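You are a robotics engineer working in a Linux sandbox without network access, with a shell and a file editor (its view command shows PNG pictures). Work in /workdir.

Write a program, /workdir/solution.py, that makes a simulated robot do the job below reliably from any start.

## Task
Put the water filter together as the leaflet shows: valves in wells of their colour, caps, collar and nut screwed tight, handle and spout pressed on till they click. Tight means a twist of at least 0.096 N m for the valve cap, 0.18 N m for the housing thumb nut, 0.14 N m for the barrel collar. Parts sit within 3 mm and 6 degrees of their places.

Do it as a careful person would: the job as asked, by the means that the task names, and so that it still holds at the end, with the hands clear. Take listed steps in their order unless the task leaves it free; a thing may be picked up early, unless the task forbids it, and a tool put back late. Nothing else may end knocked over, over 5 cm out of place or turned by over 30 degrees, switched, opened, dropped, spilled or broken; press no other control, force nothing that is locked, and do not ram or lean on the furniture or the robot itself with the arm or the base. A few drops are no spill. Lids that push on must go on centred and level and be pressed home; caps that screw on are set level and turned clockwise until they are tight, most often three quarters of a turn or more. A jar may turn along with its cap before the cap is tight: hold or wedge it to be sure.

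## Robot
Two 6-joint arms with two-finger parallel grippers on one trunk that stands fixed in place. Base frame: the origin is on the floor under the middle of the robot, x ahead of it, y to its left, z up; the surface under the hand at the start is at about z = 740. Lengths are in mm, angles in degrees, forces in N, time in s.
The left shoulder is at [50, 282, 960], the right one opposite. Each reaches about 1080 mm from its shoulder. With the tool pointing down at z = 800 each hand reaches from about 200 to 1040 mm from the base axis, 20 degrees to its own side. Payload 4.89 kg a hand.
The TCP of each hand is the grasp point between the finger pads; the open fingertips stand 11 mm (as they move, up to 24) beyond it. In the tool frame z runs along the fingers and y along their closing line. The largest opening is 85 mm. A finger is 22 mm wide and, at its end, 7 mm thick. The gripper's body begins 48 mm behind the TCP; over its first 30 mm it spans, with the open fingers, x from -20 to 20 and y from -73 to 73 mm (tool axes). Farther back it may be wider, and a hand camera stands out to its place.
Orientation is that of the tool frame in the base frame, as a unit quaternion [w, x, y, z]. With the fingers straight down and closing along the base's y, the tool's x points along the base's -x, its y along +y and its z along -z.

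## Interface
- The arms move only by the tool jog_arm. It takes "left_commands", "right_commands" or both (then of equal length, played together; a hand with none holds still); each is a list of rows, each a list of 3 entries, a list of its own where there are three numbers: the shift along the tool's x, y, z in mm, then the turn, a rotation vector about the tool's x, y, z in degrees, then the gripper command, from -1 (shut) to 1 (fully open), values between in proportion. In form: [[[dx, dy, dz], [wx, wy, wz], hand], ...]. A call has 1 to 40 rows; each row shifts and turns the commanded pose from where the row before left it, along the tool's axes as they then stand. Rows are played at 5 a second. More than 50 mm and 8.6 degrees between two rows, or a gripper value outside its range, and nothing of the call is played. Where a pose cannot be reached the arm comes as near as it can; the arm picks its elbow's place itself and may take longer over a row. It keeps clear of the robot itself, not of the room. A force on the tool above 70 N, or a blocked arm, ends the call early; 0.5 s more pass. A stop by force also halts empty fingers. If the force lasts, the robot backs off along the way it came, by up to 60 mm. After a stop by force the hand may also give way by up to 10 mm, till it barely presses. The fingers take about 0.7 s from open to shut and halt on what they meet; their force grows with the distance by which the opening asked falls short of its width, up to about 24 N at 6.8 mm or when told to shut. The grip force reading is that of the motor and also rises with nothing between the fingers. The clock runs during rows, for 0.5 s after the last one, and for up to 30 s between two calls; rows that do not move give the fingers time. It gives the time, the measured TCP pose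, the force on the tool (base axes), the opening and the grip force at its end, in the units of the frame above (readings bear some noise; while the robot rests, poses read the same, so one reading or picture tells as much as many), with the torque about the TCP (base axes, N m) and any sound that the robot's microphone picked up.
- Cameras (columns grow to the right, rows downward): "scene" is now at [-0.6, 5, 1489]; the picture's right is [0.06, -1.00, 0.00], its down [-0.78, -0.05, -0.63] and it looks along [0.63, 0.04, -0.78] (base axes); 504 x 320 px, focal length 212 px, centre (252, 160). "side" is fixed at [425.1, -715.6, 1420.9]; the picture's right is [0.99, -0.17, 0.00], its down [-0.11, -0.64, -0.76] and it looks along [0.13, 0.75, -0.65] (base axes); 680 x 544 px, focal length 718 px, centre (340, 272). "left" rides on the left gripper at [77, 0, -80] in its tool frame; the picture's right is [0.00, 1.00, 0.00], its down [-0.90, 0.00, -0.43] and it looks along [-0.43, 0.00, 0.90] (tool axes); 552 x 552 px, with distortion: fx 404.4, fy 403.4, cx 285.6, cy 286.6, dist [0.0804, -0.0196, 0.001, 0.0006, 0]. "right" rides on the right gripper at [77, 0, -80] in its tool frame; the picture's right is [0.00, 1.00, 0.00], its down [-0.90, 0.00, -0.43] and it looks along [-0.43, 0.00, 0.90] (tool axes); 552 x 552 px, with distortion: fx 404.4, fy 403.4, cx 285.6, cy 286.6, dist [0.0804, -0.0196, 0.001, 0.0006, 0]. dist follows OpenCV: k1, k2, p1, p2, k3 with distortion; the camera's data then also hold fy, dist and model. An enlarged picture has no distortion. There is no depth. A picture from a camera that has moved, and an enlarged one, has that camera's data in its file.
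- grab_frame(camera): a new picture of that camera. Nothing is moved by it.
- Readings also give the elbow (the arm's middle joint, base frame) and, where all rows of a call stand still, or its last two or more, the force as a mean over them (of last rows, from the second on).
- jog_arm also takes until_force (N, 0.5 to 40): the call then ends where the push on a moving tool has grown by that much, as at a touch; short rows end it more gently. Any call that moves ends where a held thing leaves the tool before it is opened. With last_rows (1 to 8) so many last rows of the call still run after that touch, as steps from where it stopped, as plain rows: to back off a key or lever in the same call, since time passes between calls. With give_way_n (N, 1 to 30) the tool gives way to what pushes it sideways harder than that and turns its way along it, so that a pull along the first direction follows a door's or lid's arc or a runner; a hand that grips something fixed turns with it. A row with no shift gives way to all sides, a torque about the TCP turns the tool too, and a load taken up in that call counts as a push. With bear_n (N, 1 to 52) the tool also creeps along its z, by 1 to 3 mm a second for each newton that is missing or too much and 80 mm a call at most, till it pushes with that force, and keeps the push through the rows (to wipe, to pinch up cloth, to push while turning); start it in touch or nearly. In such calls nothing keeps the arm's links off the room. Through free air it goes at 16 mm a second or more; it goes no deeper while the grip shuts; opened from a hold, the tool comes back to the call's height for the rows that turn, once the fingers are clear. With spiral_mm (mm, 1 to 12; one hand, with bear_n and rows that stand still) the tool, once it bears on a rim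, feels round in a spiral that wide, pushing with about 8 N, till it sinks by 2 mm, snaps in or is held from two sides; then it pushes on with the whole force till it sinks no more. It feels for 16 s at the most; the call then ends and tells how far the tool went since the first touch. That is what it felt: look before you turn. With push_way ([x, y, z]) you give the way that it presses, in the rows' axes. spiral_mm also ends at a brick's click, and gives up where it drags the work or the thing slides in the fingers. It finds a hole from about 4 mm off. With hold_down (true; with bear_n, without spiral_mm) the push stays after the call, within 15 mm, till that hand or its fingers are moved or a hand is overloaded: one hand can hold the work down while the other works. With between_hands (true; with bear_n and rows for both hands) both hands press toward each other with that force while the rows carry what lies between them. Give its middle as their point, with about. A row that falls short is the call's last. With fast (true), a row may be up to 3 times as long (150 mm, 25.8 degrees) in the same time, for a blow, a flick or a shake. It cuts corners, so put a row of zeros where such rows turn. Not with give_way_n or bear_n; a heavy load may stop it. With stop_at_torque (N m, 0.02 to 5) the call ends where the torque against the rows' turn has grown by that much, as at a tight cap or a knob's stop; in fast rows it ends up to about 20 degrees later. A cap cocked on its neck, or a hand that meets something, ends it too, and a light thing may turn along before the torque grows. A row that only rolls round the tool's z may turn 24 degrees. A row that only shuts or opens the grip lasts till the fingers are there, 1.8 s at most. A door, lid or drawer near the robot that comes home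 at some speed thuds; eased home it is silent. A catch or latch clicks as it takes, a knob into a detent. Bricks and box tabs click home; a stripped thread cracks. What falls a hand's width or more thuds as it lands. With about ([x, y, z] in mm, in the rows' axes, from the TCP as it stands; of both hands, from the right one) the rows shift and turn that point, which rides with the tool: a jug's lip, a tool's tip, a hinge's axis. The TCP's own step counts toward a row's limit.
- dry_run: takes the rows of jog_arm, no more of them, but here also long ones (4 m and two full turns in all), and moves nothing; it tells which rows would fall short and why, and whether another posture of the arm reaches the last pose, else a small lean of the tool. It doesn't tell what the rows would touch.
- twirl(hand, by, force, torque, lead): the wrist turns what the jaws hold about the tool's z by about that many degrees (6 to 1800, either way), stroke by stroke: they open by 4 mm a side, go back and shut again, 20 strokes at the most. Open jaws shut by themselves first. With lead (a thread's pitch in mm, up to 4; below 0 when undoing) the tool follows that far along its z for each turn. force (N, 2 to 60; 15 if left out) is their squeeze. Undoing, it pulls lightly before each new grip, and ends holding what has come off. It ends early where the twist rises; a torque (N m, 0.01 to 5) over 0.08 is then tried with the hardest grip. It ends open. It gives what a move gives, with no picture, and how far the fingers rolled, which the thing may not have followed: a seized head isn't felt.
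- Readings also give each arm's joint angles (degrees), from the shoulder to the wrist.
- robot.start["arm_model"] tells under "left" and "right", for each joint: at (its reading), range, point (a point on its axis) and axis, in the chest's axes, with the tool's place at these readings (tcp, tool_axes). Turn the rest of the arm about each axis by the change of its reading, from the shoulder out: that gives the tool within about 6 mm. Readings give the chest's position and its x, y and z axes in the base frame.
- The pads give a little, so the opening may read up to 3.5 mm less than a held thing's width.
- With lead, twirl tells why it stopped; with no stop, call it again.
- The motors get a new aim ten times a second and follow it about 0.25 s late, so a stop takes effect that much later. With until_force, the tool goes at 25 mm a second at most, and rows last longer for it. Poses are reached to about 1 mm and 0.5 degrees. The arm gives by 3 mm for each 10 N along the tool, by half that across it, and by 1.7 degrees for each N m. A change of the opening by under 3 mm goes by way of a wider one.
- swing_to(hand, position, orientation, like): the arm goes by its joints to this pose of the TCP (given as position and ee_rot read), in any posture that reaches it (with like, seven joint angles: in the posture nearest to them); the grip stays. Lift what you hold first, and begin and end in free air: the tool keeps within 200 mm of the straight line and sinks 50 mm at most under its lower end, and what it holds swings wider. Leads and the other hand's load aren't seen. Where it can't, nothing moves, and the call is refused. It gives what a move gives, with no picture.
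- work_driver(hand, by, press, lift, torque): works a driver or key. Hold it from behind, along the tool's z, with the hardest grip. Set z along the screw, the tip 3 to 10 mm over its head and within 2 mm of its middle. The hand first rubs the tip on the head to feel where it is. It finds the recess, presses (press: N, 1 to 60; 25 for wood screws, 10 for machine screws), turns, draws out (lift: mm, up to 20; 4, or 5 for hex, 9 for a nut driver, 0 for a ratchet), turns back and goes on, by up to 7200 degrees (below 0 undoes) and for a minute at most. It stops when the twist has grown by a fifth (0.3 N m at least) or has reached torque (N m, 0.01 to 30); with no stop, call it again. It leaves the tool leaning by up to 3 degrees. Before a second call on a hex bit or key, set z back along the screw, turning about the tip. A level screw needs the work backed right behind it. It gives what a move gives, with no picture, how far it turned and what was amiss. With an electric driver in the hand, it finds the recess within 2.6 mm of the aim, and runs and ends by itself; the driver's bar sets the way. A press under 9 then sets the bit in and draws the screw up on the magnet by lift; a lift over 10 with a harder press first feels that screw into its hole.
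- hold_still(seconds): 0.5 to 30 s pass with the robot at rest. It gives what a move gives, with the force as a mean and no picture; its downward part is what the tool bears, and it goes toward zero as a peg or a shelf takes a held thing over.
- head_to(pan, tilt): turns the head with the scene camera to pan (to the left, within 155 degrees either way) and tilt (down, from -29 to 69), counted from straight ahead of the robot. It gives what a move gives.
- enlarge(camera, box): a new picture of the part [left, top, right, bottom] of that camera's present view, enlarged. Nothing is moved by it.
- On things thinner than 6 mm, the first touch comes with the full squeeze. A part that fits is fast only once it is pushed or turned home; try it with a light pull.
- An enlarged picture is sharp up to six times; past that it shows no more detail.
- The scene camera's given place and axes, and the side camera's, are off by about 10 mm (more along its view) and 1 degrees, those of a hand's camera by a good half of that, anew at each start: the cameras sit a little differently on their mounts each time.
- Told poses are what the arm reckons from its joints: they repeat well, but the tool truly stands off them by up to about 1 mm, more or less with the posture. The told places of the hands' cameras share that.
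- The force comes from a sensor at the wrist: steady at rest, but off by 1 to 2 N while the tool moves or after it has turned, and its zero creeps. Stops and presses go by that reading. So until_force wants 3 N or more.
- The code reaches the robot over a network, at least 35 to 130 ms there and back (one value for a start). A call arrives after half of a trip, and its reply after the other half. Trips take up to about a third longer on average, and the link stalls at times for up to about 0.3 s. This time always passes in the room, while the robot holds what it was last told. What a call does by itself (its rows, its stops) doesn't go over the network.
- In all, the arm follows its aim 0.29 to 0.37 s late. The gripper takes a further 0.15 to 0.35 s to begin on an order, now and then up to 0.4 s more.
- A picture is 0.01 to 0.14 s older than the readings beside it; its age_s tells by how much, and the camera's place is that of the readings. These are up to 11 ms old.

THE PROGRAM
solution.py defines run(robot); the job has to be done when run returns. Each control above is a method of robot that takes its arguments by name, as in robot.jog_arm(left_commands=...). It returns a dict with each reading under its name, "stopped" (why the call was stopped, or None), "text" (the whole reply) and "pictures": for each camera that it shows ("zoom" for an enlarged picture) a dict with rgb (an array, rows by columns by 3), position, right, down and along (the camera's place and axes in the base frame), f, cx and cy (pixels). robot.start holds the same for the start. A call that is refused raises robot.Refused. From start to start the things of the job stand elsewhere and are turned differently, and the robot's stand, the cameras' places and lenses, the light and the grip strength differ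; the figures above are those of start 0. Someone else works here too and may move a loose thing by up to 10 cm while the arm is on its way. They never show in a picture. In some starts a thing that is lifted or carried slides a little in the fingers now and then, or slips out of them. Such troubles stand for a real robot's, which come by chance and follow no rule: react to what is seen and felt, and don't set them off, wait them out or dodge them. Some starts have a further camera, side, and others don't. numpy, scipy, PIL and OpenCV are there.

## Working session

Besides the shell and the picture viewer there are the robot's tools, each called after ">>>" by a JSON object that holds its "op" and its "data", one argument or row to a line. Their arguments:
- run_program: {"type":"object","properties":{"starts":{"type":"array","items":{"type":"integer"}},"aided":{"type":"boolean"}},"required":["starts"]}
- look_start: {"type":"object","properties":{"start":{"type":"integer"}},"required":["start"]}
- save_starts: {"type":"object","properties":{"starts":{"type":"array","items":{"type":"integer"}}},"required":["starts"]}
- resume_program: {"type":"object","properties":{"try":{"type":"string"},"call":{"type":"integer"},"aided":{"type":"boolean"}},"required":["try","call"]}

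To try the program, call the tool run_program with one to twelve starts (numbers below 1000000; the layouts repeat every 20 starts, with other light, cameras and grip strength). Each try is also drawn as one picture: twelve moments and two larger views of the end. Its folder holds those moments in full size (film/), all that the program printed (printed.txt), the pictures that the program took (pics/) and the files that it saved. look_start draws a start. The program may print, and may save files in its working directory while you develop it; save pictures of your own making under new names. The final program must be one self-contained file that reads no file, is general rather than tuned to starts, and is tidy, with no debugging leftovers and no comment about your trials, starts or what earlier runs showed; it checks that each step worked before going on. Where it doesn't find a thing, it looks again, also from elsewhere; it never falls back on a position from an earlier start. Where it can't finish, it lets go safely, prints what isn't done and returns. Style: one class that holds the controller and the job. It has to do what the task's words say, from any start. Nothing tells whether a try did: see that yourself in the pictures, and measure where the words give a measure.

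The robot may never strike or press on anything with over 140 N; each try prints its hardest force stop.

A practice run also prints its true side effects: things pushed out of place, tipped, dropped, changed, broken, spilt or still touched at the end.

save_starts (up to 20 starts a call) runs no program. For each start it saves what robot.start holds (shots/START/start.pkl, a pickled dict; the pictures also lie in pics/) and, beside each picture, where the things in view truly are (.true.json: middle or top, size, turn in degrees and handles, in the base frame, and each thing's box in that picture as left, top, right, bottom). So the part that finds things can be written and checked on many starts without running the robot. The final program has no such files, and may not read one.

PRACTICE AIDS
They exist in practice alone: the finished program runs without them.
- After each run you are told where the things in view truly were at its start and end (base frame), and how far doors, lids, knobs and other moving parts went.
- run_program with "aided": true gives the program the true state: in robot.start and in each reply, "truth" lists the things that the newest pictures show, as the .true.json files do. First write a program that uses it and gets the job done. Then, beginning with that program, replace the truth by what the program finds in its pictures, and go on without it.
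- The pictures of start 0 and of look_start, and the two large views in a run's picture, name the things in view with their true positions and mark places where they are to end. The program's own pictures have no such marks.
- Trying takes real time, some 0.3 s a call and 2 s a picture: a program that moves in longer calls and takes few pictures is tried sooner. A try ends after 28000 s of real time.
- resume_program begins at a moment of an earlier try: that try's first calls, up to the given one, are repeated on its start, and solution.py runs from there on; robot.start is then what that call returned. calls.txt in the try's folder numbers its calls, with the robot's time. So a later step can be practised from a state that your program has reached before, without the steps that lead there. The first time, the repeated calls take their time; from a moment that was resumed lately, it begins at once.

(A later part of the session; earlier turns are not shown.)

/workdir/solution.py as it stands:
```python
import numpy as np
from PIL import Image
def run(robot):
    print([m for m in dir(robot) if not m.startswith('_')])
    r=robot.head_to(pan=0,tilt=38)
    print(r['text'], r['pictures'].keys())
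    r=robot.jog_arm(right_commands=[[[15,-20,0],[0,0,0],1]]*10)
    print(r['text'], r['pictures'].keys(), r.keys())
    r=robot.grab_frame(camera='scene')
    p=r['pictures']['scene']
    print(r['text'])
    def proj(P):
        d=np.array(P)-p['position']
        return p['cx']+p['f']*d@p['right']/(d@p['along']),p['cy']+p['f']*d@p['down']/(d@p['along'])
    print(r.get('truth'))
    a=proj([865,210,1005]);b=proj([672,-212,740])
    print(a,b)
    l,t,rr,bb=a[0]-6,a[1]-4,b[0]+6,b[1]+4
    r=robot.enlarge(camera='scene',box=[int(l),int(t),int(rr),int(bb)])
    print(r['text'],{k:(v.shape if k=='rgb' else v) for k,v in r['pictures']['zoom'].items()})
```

>>> {"op": "run_program", "data": {
  "starts": [5],
  "aided": true
}}

```text
start 5: the program ran to its end; ended at 4 s after 4 calls; force stops 0; side effects: none; picture: runs/002_start5/film.png
truly, at the start (base frame, mm): filter base middle [444.0, 46.0, 801.0], turned -87.0 degrees; red valve middle [357.0, -200.0, 751.0], turned 3.0 degrees; blue valve middle [244.0, -2.0, 751.0], turned 39.0 degrees; seal middle [319.0, -28.0, 760.0], turned -90.0 degrees; seal middle [319.0, -98.0, 760.0], turned -90.0 degrees; carbon core middle [597.0, 66.0, 775.0], turned -124.0 degrees; ceramic element middle [568.0, -265.0, 775.0], turned -2.0 degrees; filter housing middle [543.0, 149.0, 782.0], turned 145.0 degrees; piston middle [524.0, 323.0, 806.0], turned -60.0 degrees; valve cap middle [606.0, 249.0, 753.0], turned -124.0 degrees; valve cap middle [272.0, 164.0, 753.0], turned 107.0 degrees; housing thumb nut middle [348.0, 189.0, 747.0], turned -72.0 degrees; barrel collar middle [423.0, 489.0, 748.0], turned -106.0 degrees; pump handle middle [313.0, 266.0, 756.0], turned 156.0 degrees; spout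 middle [413.0, 272.0, 771.0], turned 151.0 degrees; leaflet middle [769.0, -1.0, 873.0], turned -90.0 degrees
truly, at the end (base frame, mm): filter base middle [444.0, 46.0, 801.0], turned -87.0 degrees; red valve middle [357.0, -200.0, 751.0], turned 3.0 degrees; blue valve middle [244.0, -2.0, 751.0], turned 39.0 degrees; seal middle [319.0, -28.0, 760.0], turned -90.0 degrees; seal middle [319.0, -98.0, 760.0], turned -90.0 degrees; carbon core middle [597.0, 66.0, 775.0], turned -124.0 degrees; ceramic element middle [568.0, -265.0, 775.0], turned -2.0 degrees; filter housing middle [543.0, 149.0, 782.0], turned 145.0 degrees; piston middle [524.0, 323.0, 806.0], turned -60.0 degrees; valve cap middle [606.0, 249.0, 753.0], turned -124.0 degrees; valve cap middle [272.0, 164.0, 753.0], turned 107.0 degrees; housing thumb nut middle [348.0, 189.0, 747.0], turned -72.0 degrees; barrel collar middle [423.0, 489.0, 748.0], turned -106.0 degrees; pump handle middle [313.0, 266.0, 756.0], turned 156.0 degrees; spout middle [413.0, 272.0, 771.0], turned 151.0 degrees; piston stand middle [524.0, 324.0, 752.0], turned -60.0 degrees
0.0, 751.0], 'size': [13.0, 13.0, 22.0], 'yaw': 3.0, 'tilt': 0, 'foot_top_z': [740.0, 762.0]}, {'name': 'blue valve', 'centre': [244.0, -2.0, 751.0], 'size': [13.0, 13.0, 22.0], 'yaw': 39.0, 'tilt': 0, 'foot_top_z': [740.0, 762.0]}, {'name': 'seal', 'centre': [319.0, -28.0, 760.0], 'size': [42.0, 42.0, 5.0], 'yaw': -90.0, 'tilt': 0, 'foot_top_z': [758.0, 763.0]}, {'name': 'seal', 'centre': [319.0, -98.0, 760.0], 'size': [42.0, 42.0, 5.0], 'yaw': -90.0, 'tilt': 0, 'foot_top_z': [758.0, 763.0]}, {'name': 'carbon core', 'centre': [597.0, 66.0, 775.0], 'size': [22.0, 22.0, 70.0], 'yaw': -124.0, 'tilt': 0, 'foot_top_z': [740.0, 809.0]}, {'name':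 'ceramic element', 'centre': [568.0, -265.0, 775.0], 'size': [42.0, 42.0, 70.0], 'yaw': -2.0, 'tilt': 0, 'foot_top_z': [740.0, 810.0]}, {'name': 'filter housing', 'centre': [543.0, 149.0, 782.0], 'size': [53.0, 53.0, 84.0], 'yaw': 145.0, 'tilt': 0, 'foot_top_z': [740.0, 823.0]}, {'name': 'piston', 'centre': [524.0, 323.0, 806.0], 'size': [26.0, 26.0, 112.0], 'yaw': -60.0, 'tilt': 0, 'foot_top_z': [750.0, 862.0]}, {'name': 'valve cap', 'centre': [606.0, 249.0, 753.0], 'size': [31.0, 31.0, 27.0], 'yaw': -124.0, 'tilt': 0, 'foot_top_z': [740.0, 767.0]}, {'name': 'valve cap', 'centre': [272.0, 164.0, 753.0], 'size': [31.0, 31.0, 27.0], 'yaw': 107.0, 'tilt': 0, 'foot_top_z': [740.0, 767.0]}, {'name': 'housing thumb nut', 'centre': [348.0, 189.0, 747.0], 'size': [30.0, 30.0, 15.0], 'yaw': -72.0, 'tilt': 0, 'foot_top_z': [740.0, 755.0]}, {'name': 'barrel collar', 'centre': [423.0, 489.0, 748.0], 'size': [49.0, 49.0, 17.0], 'yaw': -106.0, 'tilt': 0, 'foot_top_z': [740.0, 757.0]}, {'name': 'pump handle', 'centre': [313.0, 266.0, 756.0], 'size': [42.0, 42.0, 33.0], 'yaw': 156.0, 'tilt': 0, 'foot_top_z': [740.0, 773.0]}, {'name': 'spout', 'centre': [413.0, 272.0, 771.0], 'size': [50.0, 23.0, 62.0], 'yaw': 151.0, 'tilt': 0, 'foot_top_z': [740.0, 802.0]}, {'name': 'piston stand', 'centre': [524.0, 324.0, 752.0], 'size': [60.0, 60.0, 24.0], 'yaw': -60.0, 'tilt': 0, 'foot_top_z': [740.0, 764.0]}]
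(np.float64(204.79334882991367), np.float64(131.17178762267807)) (np.float64(299.5577178417129), np.float64(204.76363287826814))
3.95 times; it has an f, cx and cy of its own {'position': array([1.23e+01, 2.00e-01, 1.51e+03]), 'right': array([ 0.0011, -1.    ,  0.    ]), 'down': array([-6.160e-01, -7.000e-04, -7.878e-01]), 'along': array([ 0.7878,  0.0009, -0.616 ]), 'f': 877.3, 'cx': 254.0, 'cy': 130.4, 'age_s': 0.048, 'rgb': (320, 504, 3)}
```

```bash
cd /workdir; ls -R runs/002_start5; cut -c1-900 runs/002_start5/printed.txt | grep -v "^left_\|^right_" | head -40; cat runs/002_start5/calls.txt
```

```text
runs/002_start5:
calls.txt
film
film.png
pics
printed.txt
solution.py

runs/002_start5/film:
00_0s.png
01_0s.png
02_0s.png
03_4s.png
04_4s.png
05_4s.png
06_4s.png
07_4s.png
08_4s.png
09_4s.png
10_4s.png
11_4s.png

runs/002_start5/pics:
000_left.json
000_left.png
000_right.json
000_right.png
000_scene.json
000_scene.png
000_side.json
000_side.png
003_scene.json
003_scene.png
004_zoom.json
004_zoom.png
['Refused', 'start']
time_s: 1.4
chest position: [-0.1, 0.1, 960.1]
chest axes: [[1.0, 0.0, 0.0], [0.0, 1.0, 0.0], [0.0, 0.0, 1.0]]
head pan, tilt: [0.1, 38.0] dict_keys([])
time_s: 4.1
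right joints allow a turn about the tool's z of: [170.0, -170.0]
chest position: [-0.2, 0.1, 960.1]
chest axes: [[1.0, -0.0001, 0.0001], [0.0001, 1.0, 0.0], [-0.0001, 0.0, 1.0]]
head pan, tilt: [0.1, 38.0] dict_keys([]) dict_keys(['stopped', 'text', 'time_s', 'left_position', 'left_ee_rot', 'left_force', 'left_ft_torque', 'left_gripper_width', 'left_grip_force', 'left_joint angles', 'left_elbow', 'right_position', 'right_ee_rot', 'right_force', 'right_ft_torque', 'right_gripper_width', 'right_grip_force', 'right_joint angles', 'right_elbow', "right joints allow a turn about the tool's z of", 'chest position', 'chest axes', 'head pan, tilt', 'truth', 'pictures'])
taken
[{'name': 'filter base', 'centre': [444.0, 46.0, 801.0], 'size': [308.0, 75.0, 123.0], 'yaw': -87.0, 'tilt': 0, 'foot_top_z': [740.0, 863.0]}, {'name': 'red valve', 'centre': [357.0, -200.0, 751.0], 'size': [13.0, 13.0, 22.0], 'yaw': 3.0, 'tilt': 0, 'foot_top_z': [740.0, 762.0]}, {'name': 'blue valve', 'centre': [244.0, -2.0, 751.0], 'size': [13.0, 13.0, 22.0], 'yaw': 39.0, 'tilt': 0, 'foot_top_z': [740.0, 762.0]}, {'name': 'seal', 'centre': [319.0, -28.0, 760.0], 'size': [42.0, 42.0, 5.0], 'yaw': -90.0, 'tilt': 0, 'foot_top_z': [758.0, 763.0]}, {'name': 'seal', 'centre': [319.0, -98.0, 760.0], 'size': [42.0, 42.0, 5.0], 'yaw': -90.0, 'tilt': 0, 'foot_top_z': [758.0, 763.0]}, {'name': 'carbon core', 'centre': [597.0, 66.0, 775.0], 'size': [22.0, 22.0, 70.0], 'yaw': -124.0, 'tilt': 0, 'foot_top_z': [740.0, 809.0]}, {'name': 'ceramic element', 'centre': [568.0, -265.0, 775.0], 'size': [42.
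(np.float64(204.79334882991367), np.float64(131.17178762267807)) (np.float64(299.5577178417129), np.float64(204.76363287826814))
3.95 times; it has an f, cx and cy of its own {'position': array([1.23e+01, 2.00e-01, 1.51e+03]), 'right': array([ 0.0011, -1.    ,  0.    ]), 'down': array([-6.160e-01, -7.000e-04, -7.878e-01]), 'along': array([ 0.7878,  0.0009, -0.616 ]), 'f': 877.3, 'cx': 254.0, 'cy': 130.4, 'age_s': 0.048, 'rgb': (320, 504, 3)}
1 1.4 s head_to
2 4.1 s jog_arm
3 4.2 s grab_frame
4 4.3 s enlarge
```

View /workdir/runs/002_start5/pics/004_zoom.png

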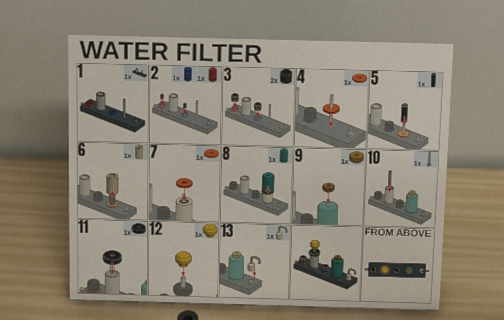

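View /workdir/runs/002_start5/film.png

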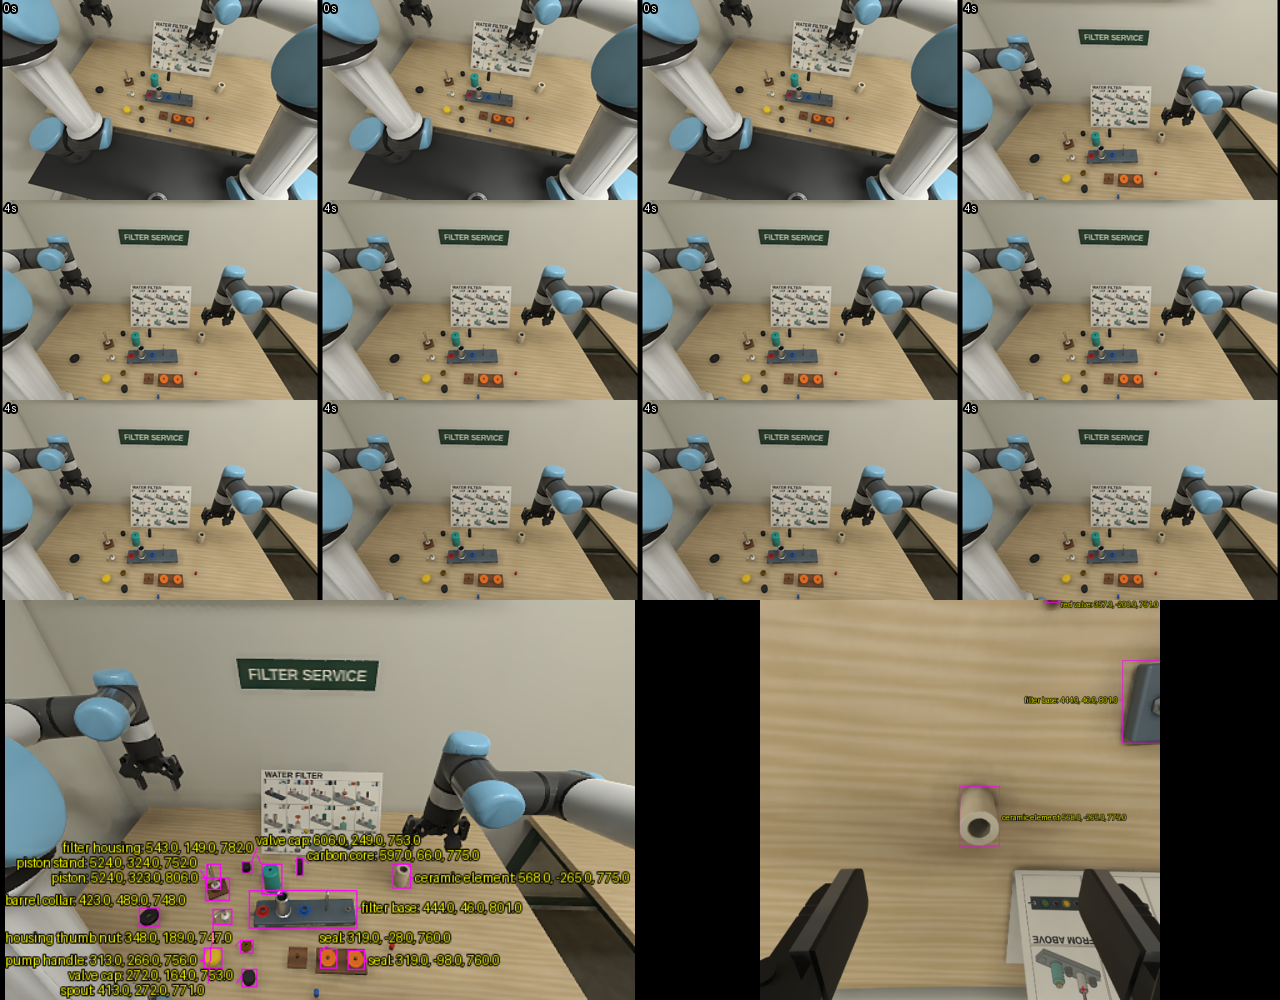

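```bash
cd /workdir; cat > lib0.py <<'E'
import numpy as np, pickle
from PIL import Image
from scipy.spatial.transform import Rotation as Rot
DOWN=np.diag([-1.,1,-1])
def Rz(a): return Rot.from_euler('z',a,degrees=True).as_matrix()
def Ry(a): return Rot.from_euler('y',a,degrees=True).as_matrix()
class B:
    def __init__(s,robot):
        s.r=robot; s.last=dict(robot.start); s.g={'left':1.,'right':1.}; s.n=0
    def call(s,name,**k):
        r=getattr(s.r,name)(**k); s.last.update(r); return r
    def pose(s,h):
        q=s.last[h+'_ee_rot']
        return np.array(s.last[h+'_position'],float),Rot.from_quat([q[1],q[2],q[3],q[0]]).as_matrix()
    def move(s,h,p,R=None,step=40,g=None,**k):
        p0,R0=s.pose(h)
        if R is None: R=R0
        if g is not None: s.g[h]=g
        p=np.array(p,float)
        rv=Rot.from_matrix(R0.T@R).as_rotvec()
        n=max(1,int(np.ceil(max(np.linalg.norm(p-p0)/step,np.degrees(np.linalg.norm(rv))/8))))
        rows=[];Rc=R0
        for i in range(n):
            rows.append([(Rc.T@(p-p0)/n).tolist(),(np.degrees(rv)/n).tolist(),s.g[h]])
            Rc=Rc@Rot.from_rotvec(rv/n).as_matrix()
        for i in range(0,n,40):
            r=s.call('jog_arm',**{h+'_commands':rows[i:i+40]},**k)
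            if r['stopped']: print('stopped',r['stopped']);break
        return r
    def grab(s,c,name=None):
        p=s.call('grab_frame',camera=c)['pictures'][c]
        if name: s.save(name,p,c)
        return p
    def save(s,name,p,c):
        d=dict(p); 
        if c in('left','right'): d['tcp'],d['R']=s.pose(c)
        d['truth']=s.last.get('truth')
        pickle.dump(d,open(name+'.pkl','wb'))
    def zoom(s,c,p,P,rad,name=None):
        d=np.array(P)-p['position'];z=d@p['along']
        u,v=p['cx']+p['f']*d@p['right']/z,p['cy']+p['f']*d@p['down']/z
        w=rad*p['f']/z
        box=[max(0,int(u-w)),max(0,int(v-w)),min(551,int(u+w)),min(551,int(v+w))]
        q=s.call('enlarge',camera=c,box=box)['pictures']['zoom']
        if name: s.save(name,q,c)
        return q
    def look(s,h,P,dist,R):
        al=R@np.array([-.43,0,.903]); dn=R@np.array([-.903,0,-.43])
        cam=np.array(P)-dist*(al-0.1*dn)
        return s.move(h,cam-R@np.array([77,0,-80.]),R)
E
cat > main.py <<'E'
def run(robot):
    b=B(robot)
    h='right'
    b.move(h,[450,-100,1150],DOWN)
    b.look(h,[769,0,873],400,Ry(-22)@DOWN)
    p=b.grab(h,'leaf')
    for i in range(3):
        for j in range(5):
            t=[0.74,0.46,0.18][i]
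            P=[673+t*135,-1+(2-j)*81,740+t*265]
            b.zoom(h,p,P,55,f'leaf{i}{j}')
    b.move(h,[450,-100,1100],DOWN)
    T=robot.start['truth']
    c=np.array([444,46,770.]);ax=np.array([np.cos(np.radians(-87)),np.sin(np.radians(-87)),0])
    for k,t in enumerate([-120,-60,0,60,120]):
        b.look(h,c+ax*t,290,Ry(-35)@DOWN)
        p=b.grab(h,f'base{k}')
        b.zoom(h,p,c+ax*t+[0,0,30],70,f'basez{k}')
E
cat lib0.py main.py > solution.py
```

```text
(no output)
```

>>> {"op": "run_program", "data": {
  "starts": [5],
  "aided": true
}}

```text
start 5: the program ran to its end; ended at 16 s after 34 calls; force stops 0; side effects: none; picture: runs/003_start5/film.png
truly, at the start (base frame, mm): filter base middle [444.0, 46.0, 801.0], turned -87.0 degrees; red valve middle [357.0, -200.0, 751.0], turned 3.0 degrees; blue valve middle [244.0, -2.0, 751.0], turned 39.0 degrees; seal middle [319.0, -28.0, 760.0], turned -90.0 degrees; seal middle [319.0, -98.0, 760.0], turned -90.0 degrees; carbon core middle [597.0, 66.0, 775.0], turned -124.0 degrees; ceramic element middle [568.0, -265.0, 775.0], turned -2.0 degrees; filter housing middle [543.0, 149.0, 782.0], turned 145.0 degrees; piston middle [524.0, 323.0, 806.0], turned -60.0 degrees; valve cap middle [606.0, 249.0, 753.0], turned -124.0 degrees; valve cap middle [272.0, 164.0, 753.0], turned 107.0 degrees; housing thumb nut middle [348.0, 189.0, 747.0], turned -72.0 degrees; barrel collar middle [423.0, 489.0, 748.0], turned -106.0 degrees; pump handle middle [313.0, 266.0, 756.0], turned 156.0 degrees; spout middle [413.0, 272.0, 771.0], turned 151.0 degrees; leaflet middle [769.0, -1.0, 873.0], turned -90.0 degrees
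truly, at the end (base frame, mm): filter base middle [444.0, 46.0, 801.0], turned -87.0 degrees; red valve middle [357.0, -200.0, 751.0], turned 3.0 degrees; blue valve middle [244.0, -2.0, 751.0], turned 39.0 degrees; seal middle [319.0, -28.0, 760.0], turned -90.0 degrees; seal middle [319.0, -98.0, 760.0], turned -90.0 degrees; carbon core middle [597.0, 66.0, 775.0], turned -124.0 degrees; ceramic element middle [568.0, -265.0, 775.0], turned -2.0 degrees; filter housing middle [543.0, 149.0, 782.0], turned 145.0 degrees; piston middle [524.0, 323.0, 806.0], turned -60.0 degrees; valve cap middle [606.0, 249.0, 753.0], turned -124.0 degrees; valve cap middle [272.0, 164.0, 753.0], turned 107.0 degrees; housing thumb nut middle [348.0, 189.0, 747.0], turned -72.0 degrees; barrel collar middle [423.0, 489.0, 748.0], turned -106.0 degrees; pump handle middle [313.0, 266.0, 756.0], turned 156.0 degrees; spout middle [413.0, 272.0, 771.0], turned 151.0 degrees; seal rest middle [319.0, -63.0, 753.0], turned -90.0 degrees
```

```bash
cd /workdir; ls runs/003_start5 | head -50 | tr '\n' ' '; cat > mont.py <<'E'
import sys,pickle,glob
from PIL import Image,ImageDraw
out,cols,size,rot=sys.argv[1],int(sys.argv[2]),int(sys.argv[3]),int(sys.argv[4])
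fs=sys.argv[5:]
W=Image.new('RGB',(cols*size,size*((len(fs)+cols-1)//cols)))
for i,f in enumerate(fs):
    im=Image.fromarray(pickle.load(open(f,'rb'))['rgb']) if f.endswith('pkl') else Image.open(f).convert('RGB')
    im=im.rotate(rot); k=size/max(im.size); im=im.resize((int(im.size[0]*k),int(im.size[1]*k)),Image.LANCZOS)
    ImageDraw.Draw(im).text((2,im.size[1]-12),f.split('/')[-1][:-4],fill=(255,0,255))
    W.paste(im,(size*(i%cols),size*(i//cols)))
W.save(out)
E
f=$(find runs/003_start5 -name 'leaf??.pkl'|sort); python3 mont.py v/m.png 5 400 180 $f;  python3 mont.py v/m2.png 3 552 180 $(find runs/003_start5 -name 'basez?.pkl'|sort) $(find runs/003_start5 -name 'base2.pkl'|sort)
```

```text
base0.pkl base1.pkl base2.pkl base3.pkl base4.pkl basez0.pkl basez1.pkl basez2.pkl basez3.pkl basez4.pkl calls.txt film film.png leaf.pkl leaf00.pkl leaf01.pkl leaf02.pkl leaf03.pkl leaf04.pkl leaf10.pkl leaf11.pkl leaf12.pkl leaf13.pkl leaf14.pkl leaf20.pkl leaf21.pkl leaf22.pkl leaf23.pkl leaf24.pkl pics printed.txt solution.py 
```

View /workdir/v/m.png

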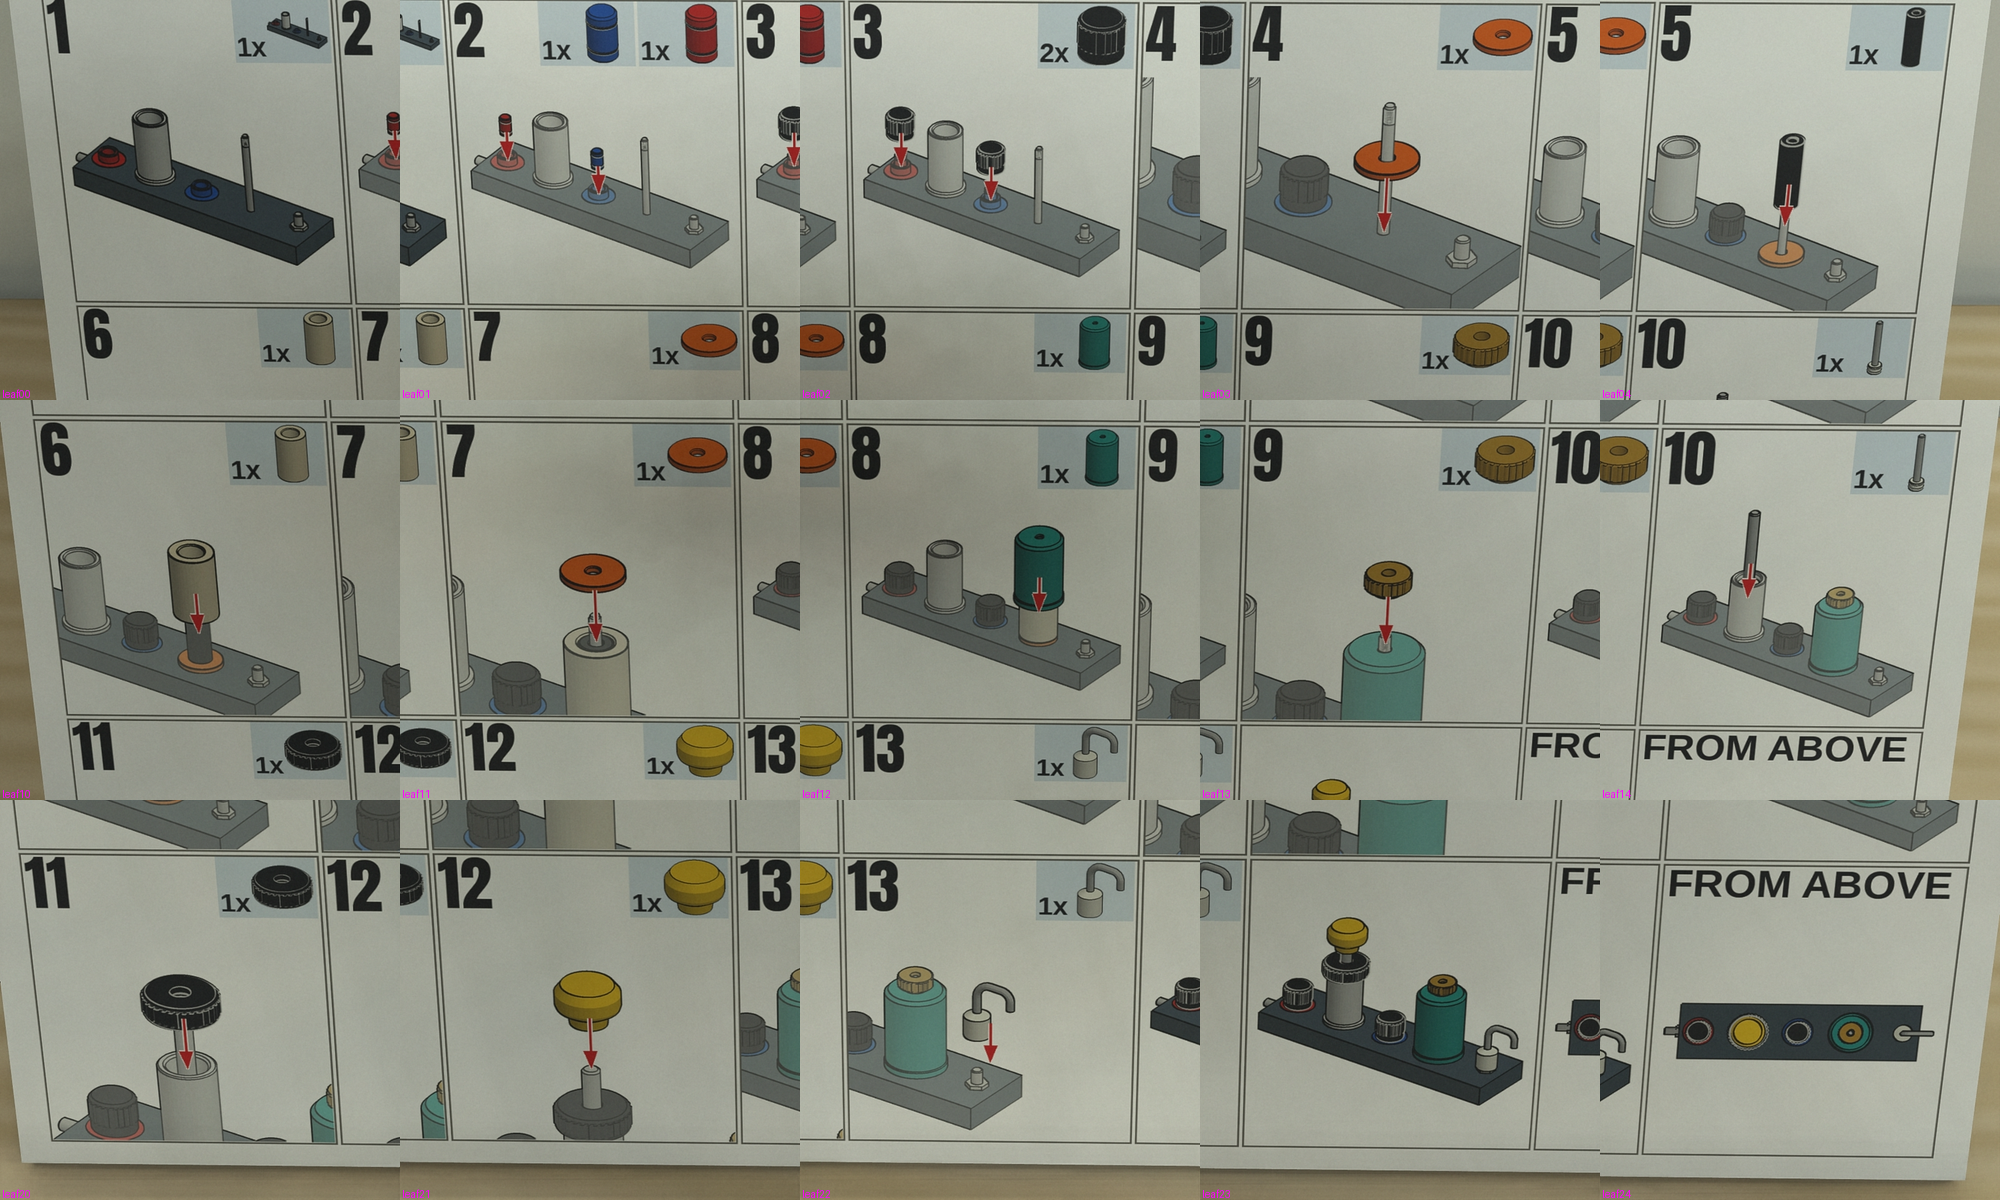

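View /workdir/v/m2.png

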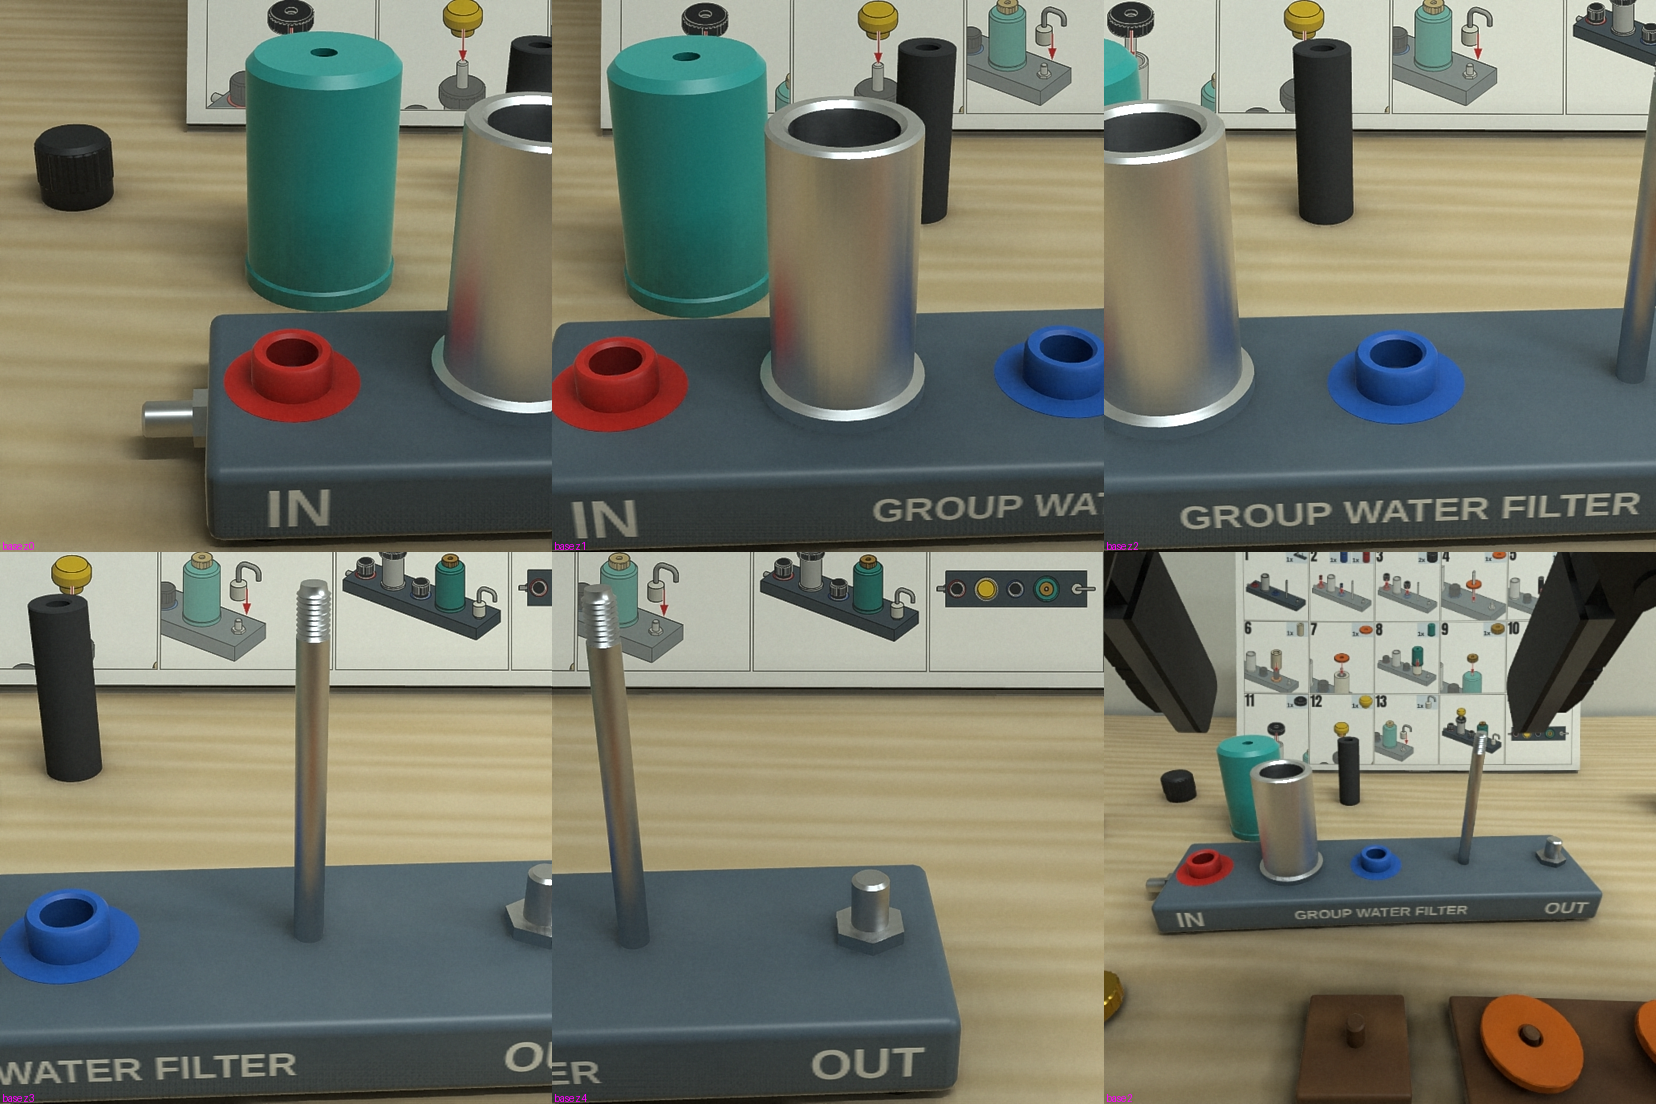

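```bash
cd /workdir; cat > main.py <<'E'
def run(robot):
    b=B(robot)
    T={}
    for t in robot.start['truth']: T[t['name']]=t
    c=np.array([444,46,765.])
    b.move('right',[450,-450,1100],DOWN)
    h='left'
    k=0
    for yaw,pitch,dist in [(0,0,330),(0,20,330),(60,0,330),(120,10,300),(-60,0,330),(-120,10,300),(0,-30,330),(0,10,450)]:
        r=b.look(h,c,dist,Rz(yaw)@Ry(pitch)@DOWN)
        print(r['left_joint angles'],r['stopped'])
        b.grab(h,f'cal{k}');k+=1
        if abs(yaw)==120: b.look(h,c,dist,DOWN)
    for n in ['valve cap','barrel collar','piston','spout','pump handle','housing thumb nut','filter housing','carbon core','blue valve','seal','ceramic element']:
        t=T[n];P=np.array(t['centre'])
        rad=max(t['size'])*.62+6
        for j,(yaw,pitch,dist) in enumerate([(-50,20,330),(-50,-35,400)]):
            if n=='spout' : yaw=61
            r=b.look(h,P,dist,Rz(yaw)@Ry(pitch)@DOWN)
            print(n,r['left_joint angles'],r['stopped'])
            p=b.grab(h)
            b.zoom(h,p,P,max(rad,25),n.replace(' ','_')+str(j))
    b.move('left',[500,100,1050],DOWN)
    b.call('head_to',pan=10,tilt=35)
    b.call('enlarge',camera='scene',box=[180,110,320,215])
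    b.move('left',[500,100,1050],Rz(90)@DOWN)
    b.call('enlarge',camera='scene',box=[180,110,320,215])
E
cat lib0.py main.py > solution.py; python3 - <<'E'
from PIL import Image
import json
W=Image.new('RGB',(400*5,300*3))
for i,s in enumerate(range(6,20)):
    t=[t for t in json.load(open(f'shots/{s}/pics/000_side.true.json'))['things']]
    W.paste(Image.open(f'shots/{s}/pics/000_side.png').resize((400,320),Image.LANCZOS),(400*(i%5),300*(i//5)-20*0))
W.save('v/m.png')
E
```

```text
(no output)
```

>>> {"op": "run_program", "data": {
  "starts": [5],
  "aided": true
}}

```text
start 5: the program ran to its end; ended at 97 s after 90 calls; force stops 0; side effects: none; picture: runs/004_start5/film.png
truly, at the start (base frame, mm): filter base middle [444.0, 46.0, 801.0], turned -87.0 degrees; red valve middle [357.0, -200.0, 751.0], turned 3.0 degrees; blue valve middle [244.0, -2.0, 751.0], turned 39.0 degrees; seal middle [319.0, -28.0, 760.0], turned -90.0 degrees; seal middle [319.0, -98.0, 760.0], turned -90.0 degrees; carbon core middle [597.0, 66.0, 775.0], turned -124.0 degrees; ceramic element middle [568.0, -265.0, 775.0], turned -2.0 degrees; filter housing middle [543.0, 149.0, 782.0], turned 145.0 degrees; piston middle [524.0, 323.0, 806.0], turned -60.0 degrees; valve cap middle [606.0, 249.0, 753.0], turned -124.0 degrees; valve cap middle [272.0, 164.0, 753.0], turned 107.0 degrees; housing thumb nut middle [348.0, 189.0, 747.0], turned -72.0 degrees; barrel collar middle [423.0, 489.0, 748.0], turned -106.0 degrees; pump handle middle [313.0, 266.0, 756.0], turned 156.0 degrees; spout middle [413.0, 272.0, 771.0], turned 151.0 degrees; leaflet middle [769.0, -1.0, 873.0], turned -90.0 degrees
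truly, at the end (base frame, mm): filter base middle [444.0, 46.0, 801.0], turned -87.0 degrees; red valve middle [357.0, -200.0, 751.0], turned 3.0 degrees; blue valve middle [244.0, -2.0, 751.0], turned 39.0 degrees; seal middle [319.0, -28.0, 760.0], turned -90.0 degrees; seal middle [319.0, -98.0, 760.0], turned -90.0 degrees; carbon core middle [597.0, 66.0, 775.0], turned -124.0 degrees; ceramic element middle [568.0, -265.0, 775.0], turned -2.0 degrees; filter housing middle [543.0, 149.0, 782.0], turned 145.0 degrees; piston middle [524.0, 323.0, 806.0], turned -60.0 degrees; valve cap middle [606.0, 249.0, 753.0], turned -124.0 degrees; valve cap middle [272.0, 164.0, 753.0], turned 107.0 degrees; housing thumb nut middle [348.0, 189.0, 747.0], turned -72.0 degrees; barrel collar middle [423.0, 489.0, 748.0], turned -106.0 degrees; pump handle middle [313.0, 266.0, 756.0], turned 156.0 degrees; spout middle [413.0, 272.0, 771.0], turned 151.0 degrees; spout block middle [325.0, 50.0, 751.0], turned -90.0 degrees
[32.0, 4.0, 0.0, 107.8, 111.7, 90.2, 32.0] None
[23.8, 20.3, 0.0, 85.1, 87.1, 81.8, 22.4] None
[33.6, 8.4, 0.0, 102.7, 111.3, 89.9, 93.7] None
[26.6, 3.5, 0.0, 115.4, 127.0, 84.6, 146.8] None
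[27.7, 2.6, 0.0, 109.2, 112.1, 90.0, -32.5] None
[35.5, 11.0, 0.0, 104.3, 114.3, 100.0, -84.6] None
[52.6, -2.8, 0.0, 134.3, 151.0, 113.3, 48.2] None
[28.4, 6.5, 0.0, 85.0, 82.9, 85.5, 28.3] None
valve cap [33.5, -2.5, 0.0, 113.5, 91.5, 95.7, -15.6] None
valve cap [-9.2, -71.4, 0.0, 147.2, 83.3, 77.7, -58.4] None
barrel collar [-13.6, -3.6, 0.0, 118.2, 104.8, 108.1, -61.9] None
barrel collar [-90.6, -13.3, 0.0, 129.1, 87.3, 68.0, -146.5] None
piston [6.4, 12.2, 0.0, 90.6, 87.6, 103.7, -41.7] None
piston [-64.9, -31.1, 0.0, 133.3, 85.8, 57.9, -119.6] None
spout [-13.8, -9.7, 0.0, 118.5, 94.4, 75.5, 45.4] None
spout [53.3, 4.1, 0.0, 113.0, 101.1, 121.9, 118.6] None
pump handle [18.2, -8.7, 0.0, 119.1, 93.0, 100.1, -30.1] None
pump handle [-25.7, -57.7, 0.0, 144.0, 88.2, 82.8, -75.5] None
housing thumb nut [26.1, 2.7, 0.0, 109.5, 93.9, 98.0, -22.7] None
housing thumb nut [-26.9, -64.6, 0.0, 148.0, 87.7, 72.7, -76.3] None
filter housing [21.8, 25.8, 0.0, 75.3, 82.8, 99.3, -26.9] None
filter housing [-33.0, -37.8, 0.0, 144.8, 111.8, 55.0, -81.4] None
carbon core [26.2, 39.5, 0.0, 54.3, 75.3, 98.2, -22.4] None
carbon core [-10.6, -19.1, 0.0, 141.5, 141.7, 59.9, -55.4] None
blue valve [49.6, 14.4, 0.0, 94.4, 88.5, 90.1, -0.5] None
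blue valve [46.8, -59.9, 0.0, 158.3, 129.8, 87.8, -2.7] None
seal [50.0, 30.2, 0.0, 70.8, 81.0, 90.3, 0.5] None
seal [49.8, -27.9, 0.0, 152.8, 159.9, 89.8, -0.3] None
ceramic element [45.3, 66.1, 0.0, 5.4, 59.8, 91.0, -4.5] None
ceramic element [40.1, 12.3, 0.0, 116.7, 163.5, 84.1, -8.1] None
```

View /workdir/v/m.png

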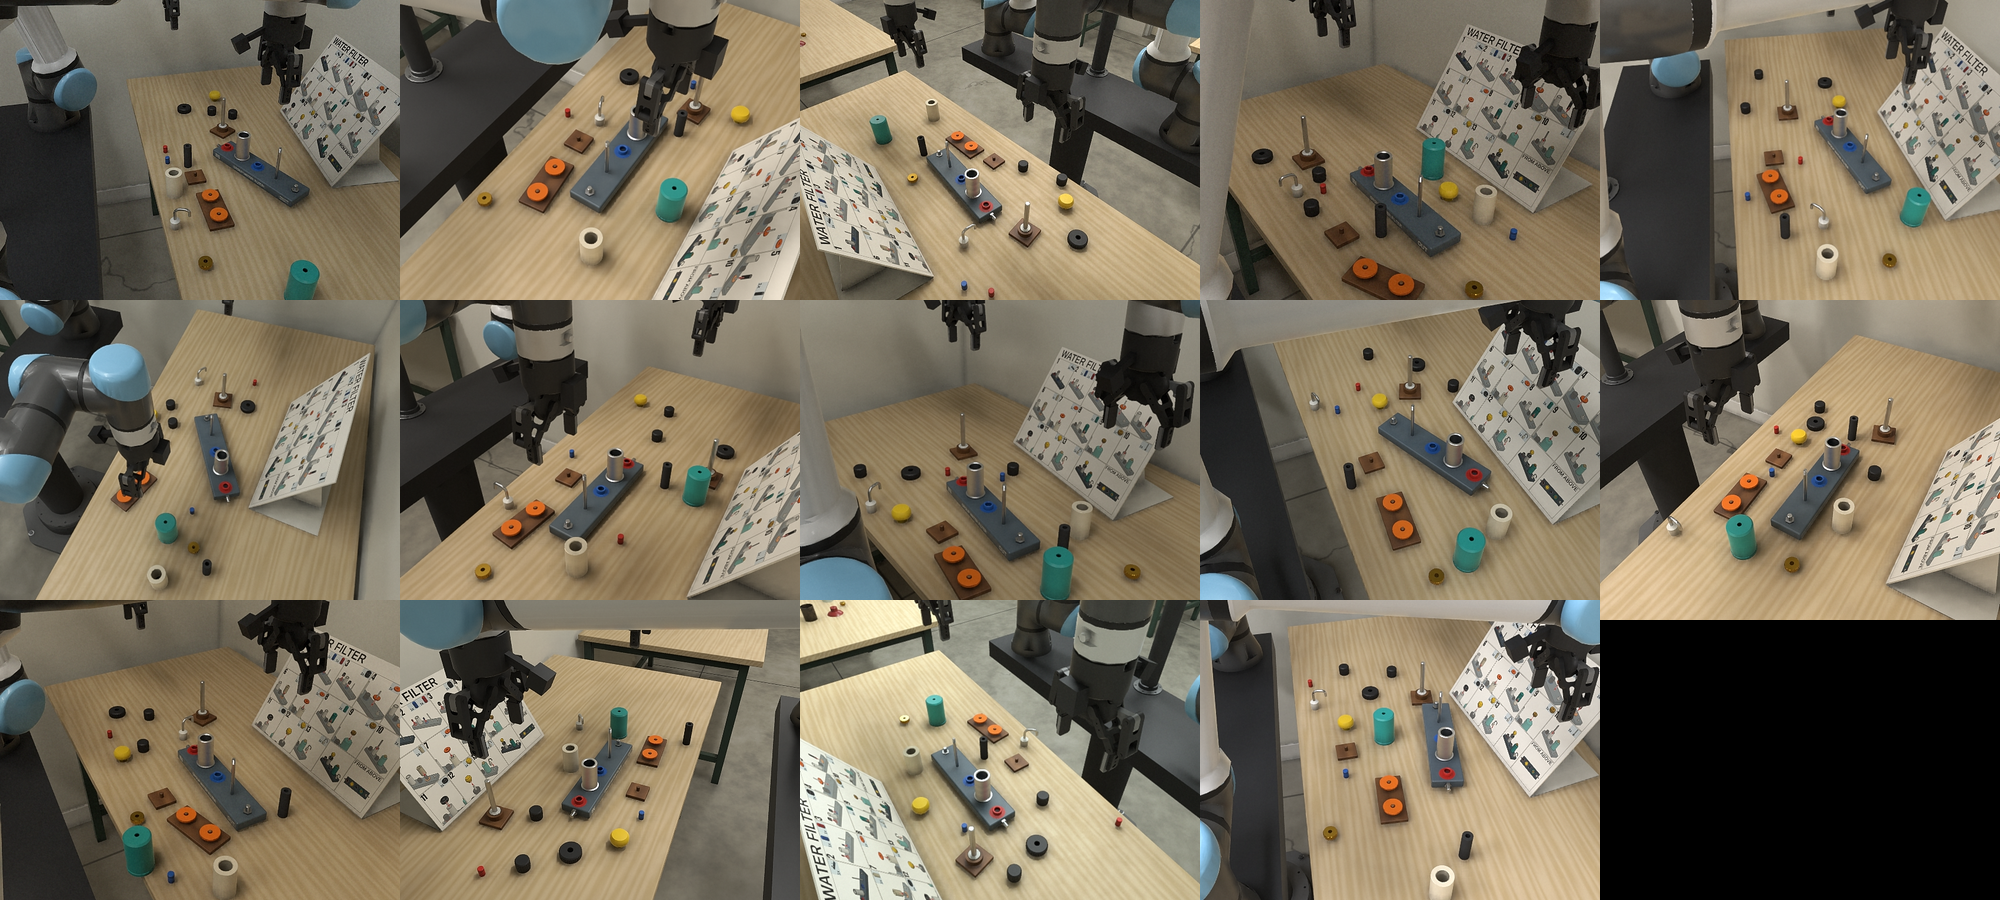

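```bash
cd /workdir; R=runs/004_start5; python3 mont.py v/m.png 6 330 180 $(ls $R/*[a-z][01].pkl | grep -v /cal); ls $R/pics | tail -4; python3 mont.py v/m2.png 2 700 0 $(ls $R/pics/*zoom.png | tail -2)
```

```text
103_zoom.json
103_zoom.png
106_zoom.json
106_zoom.png
```

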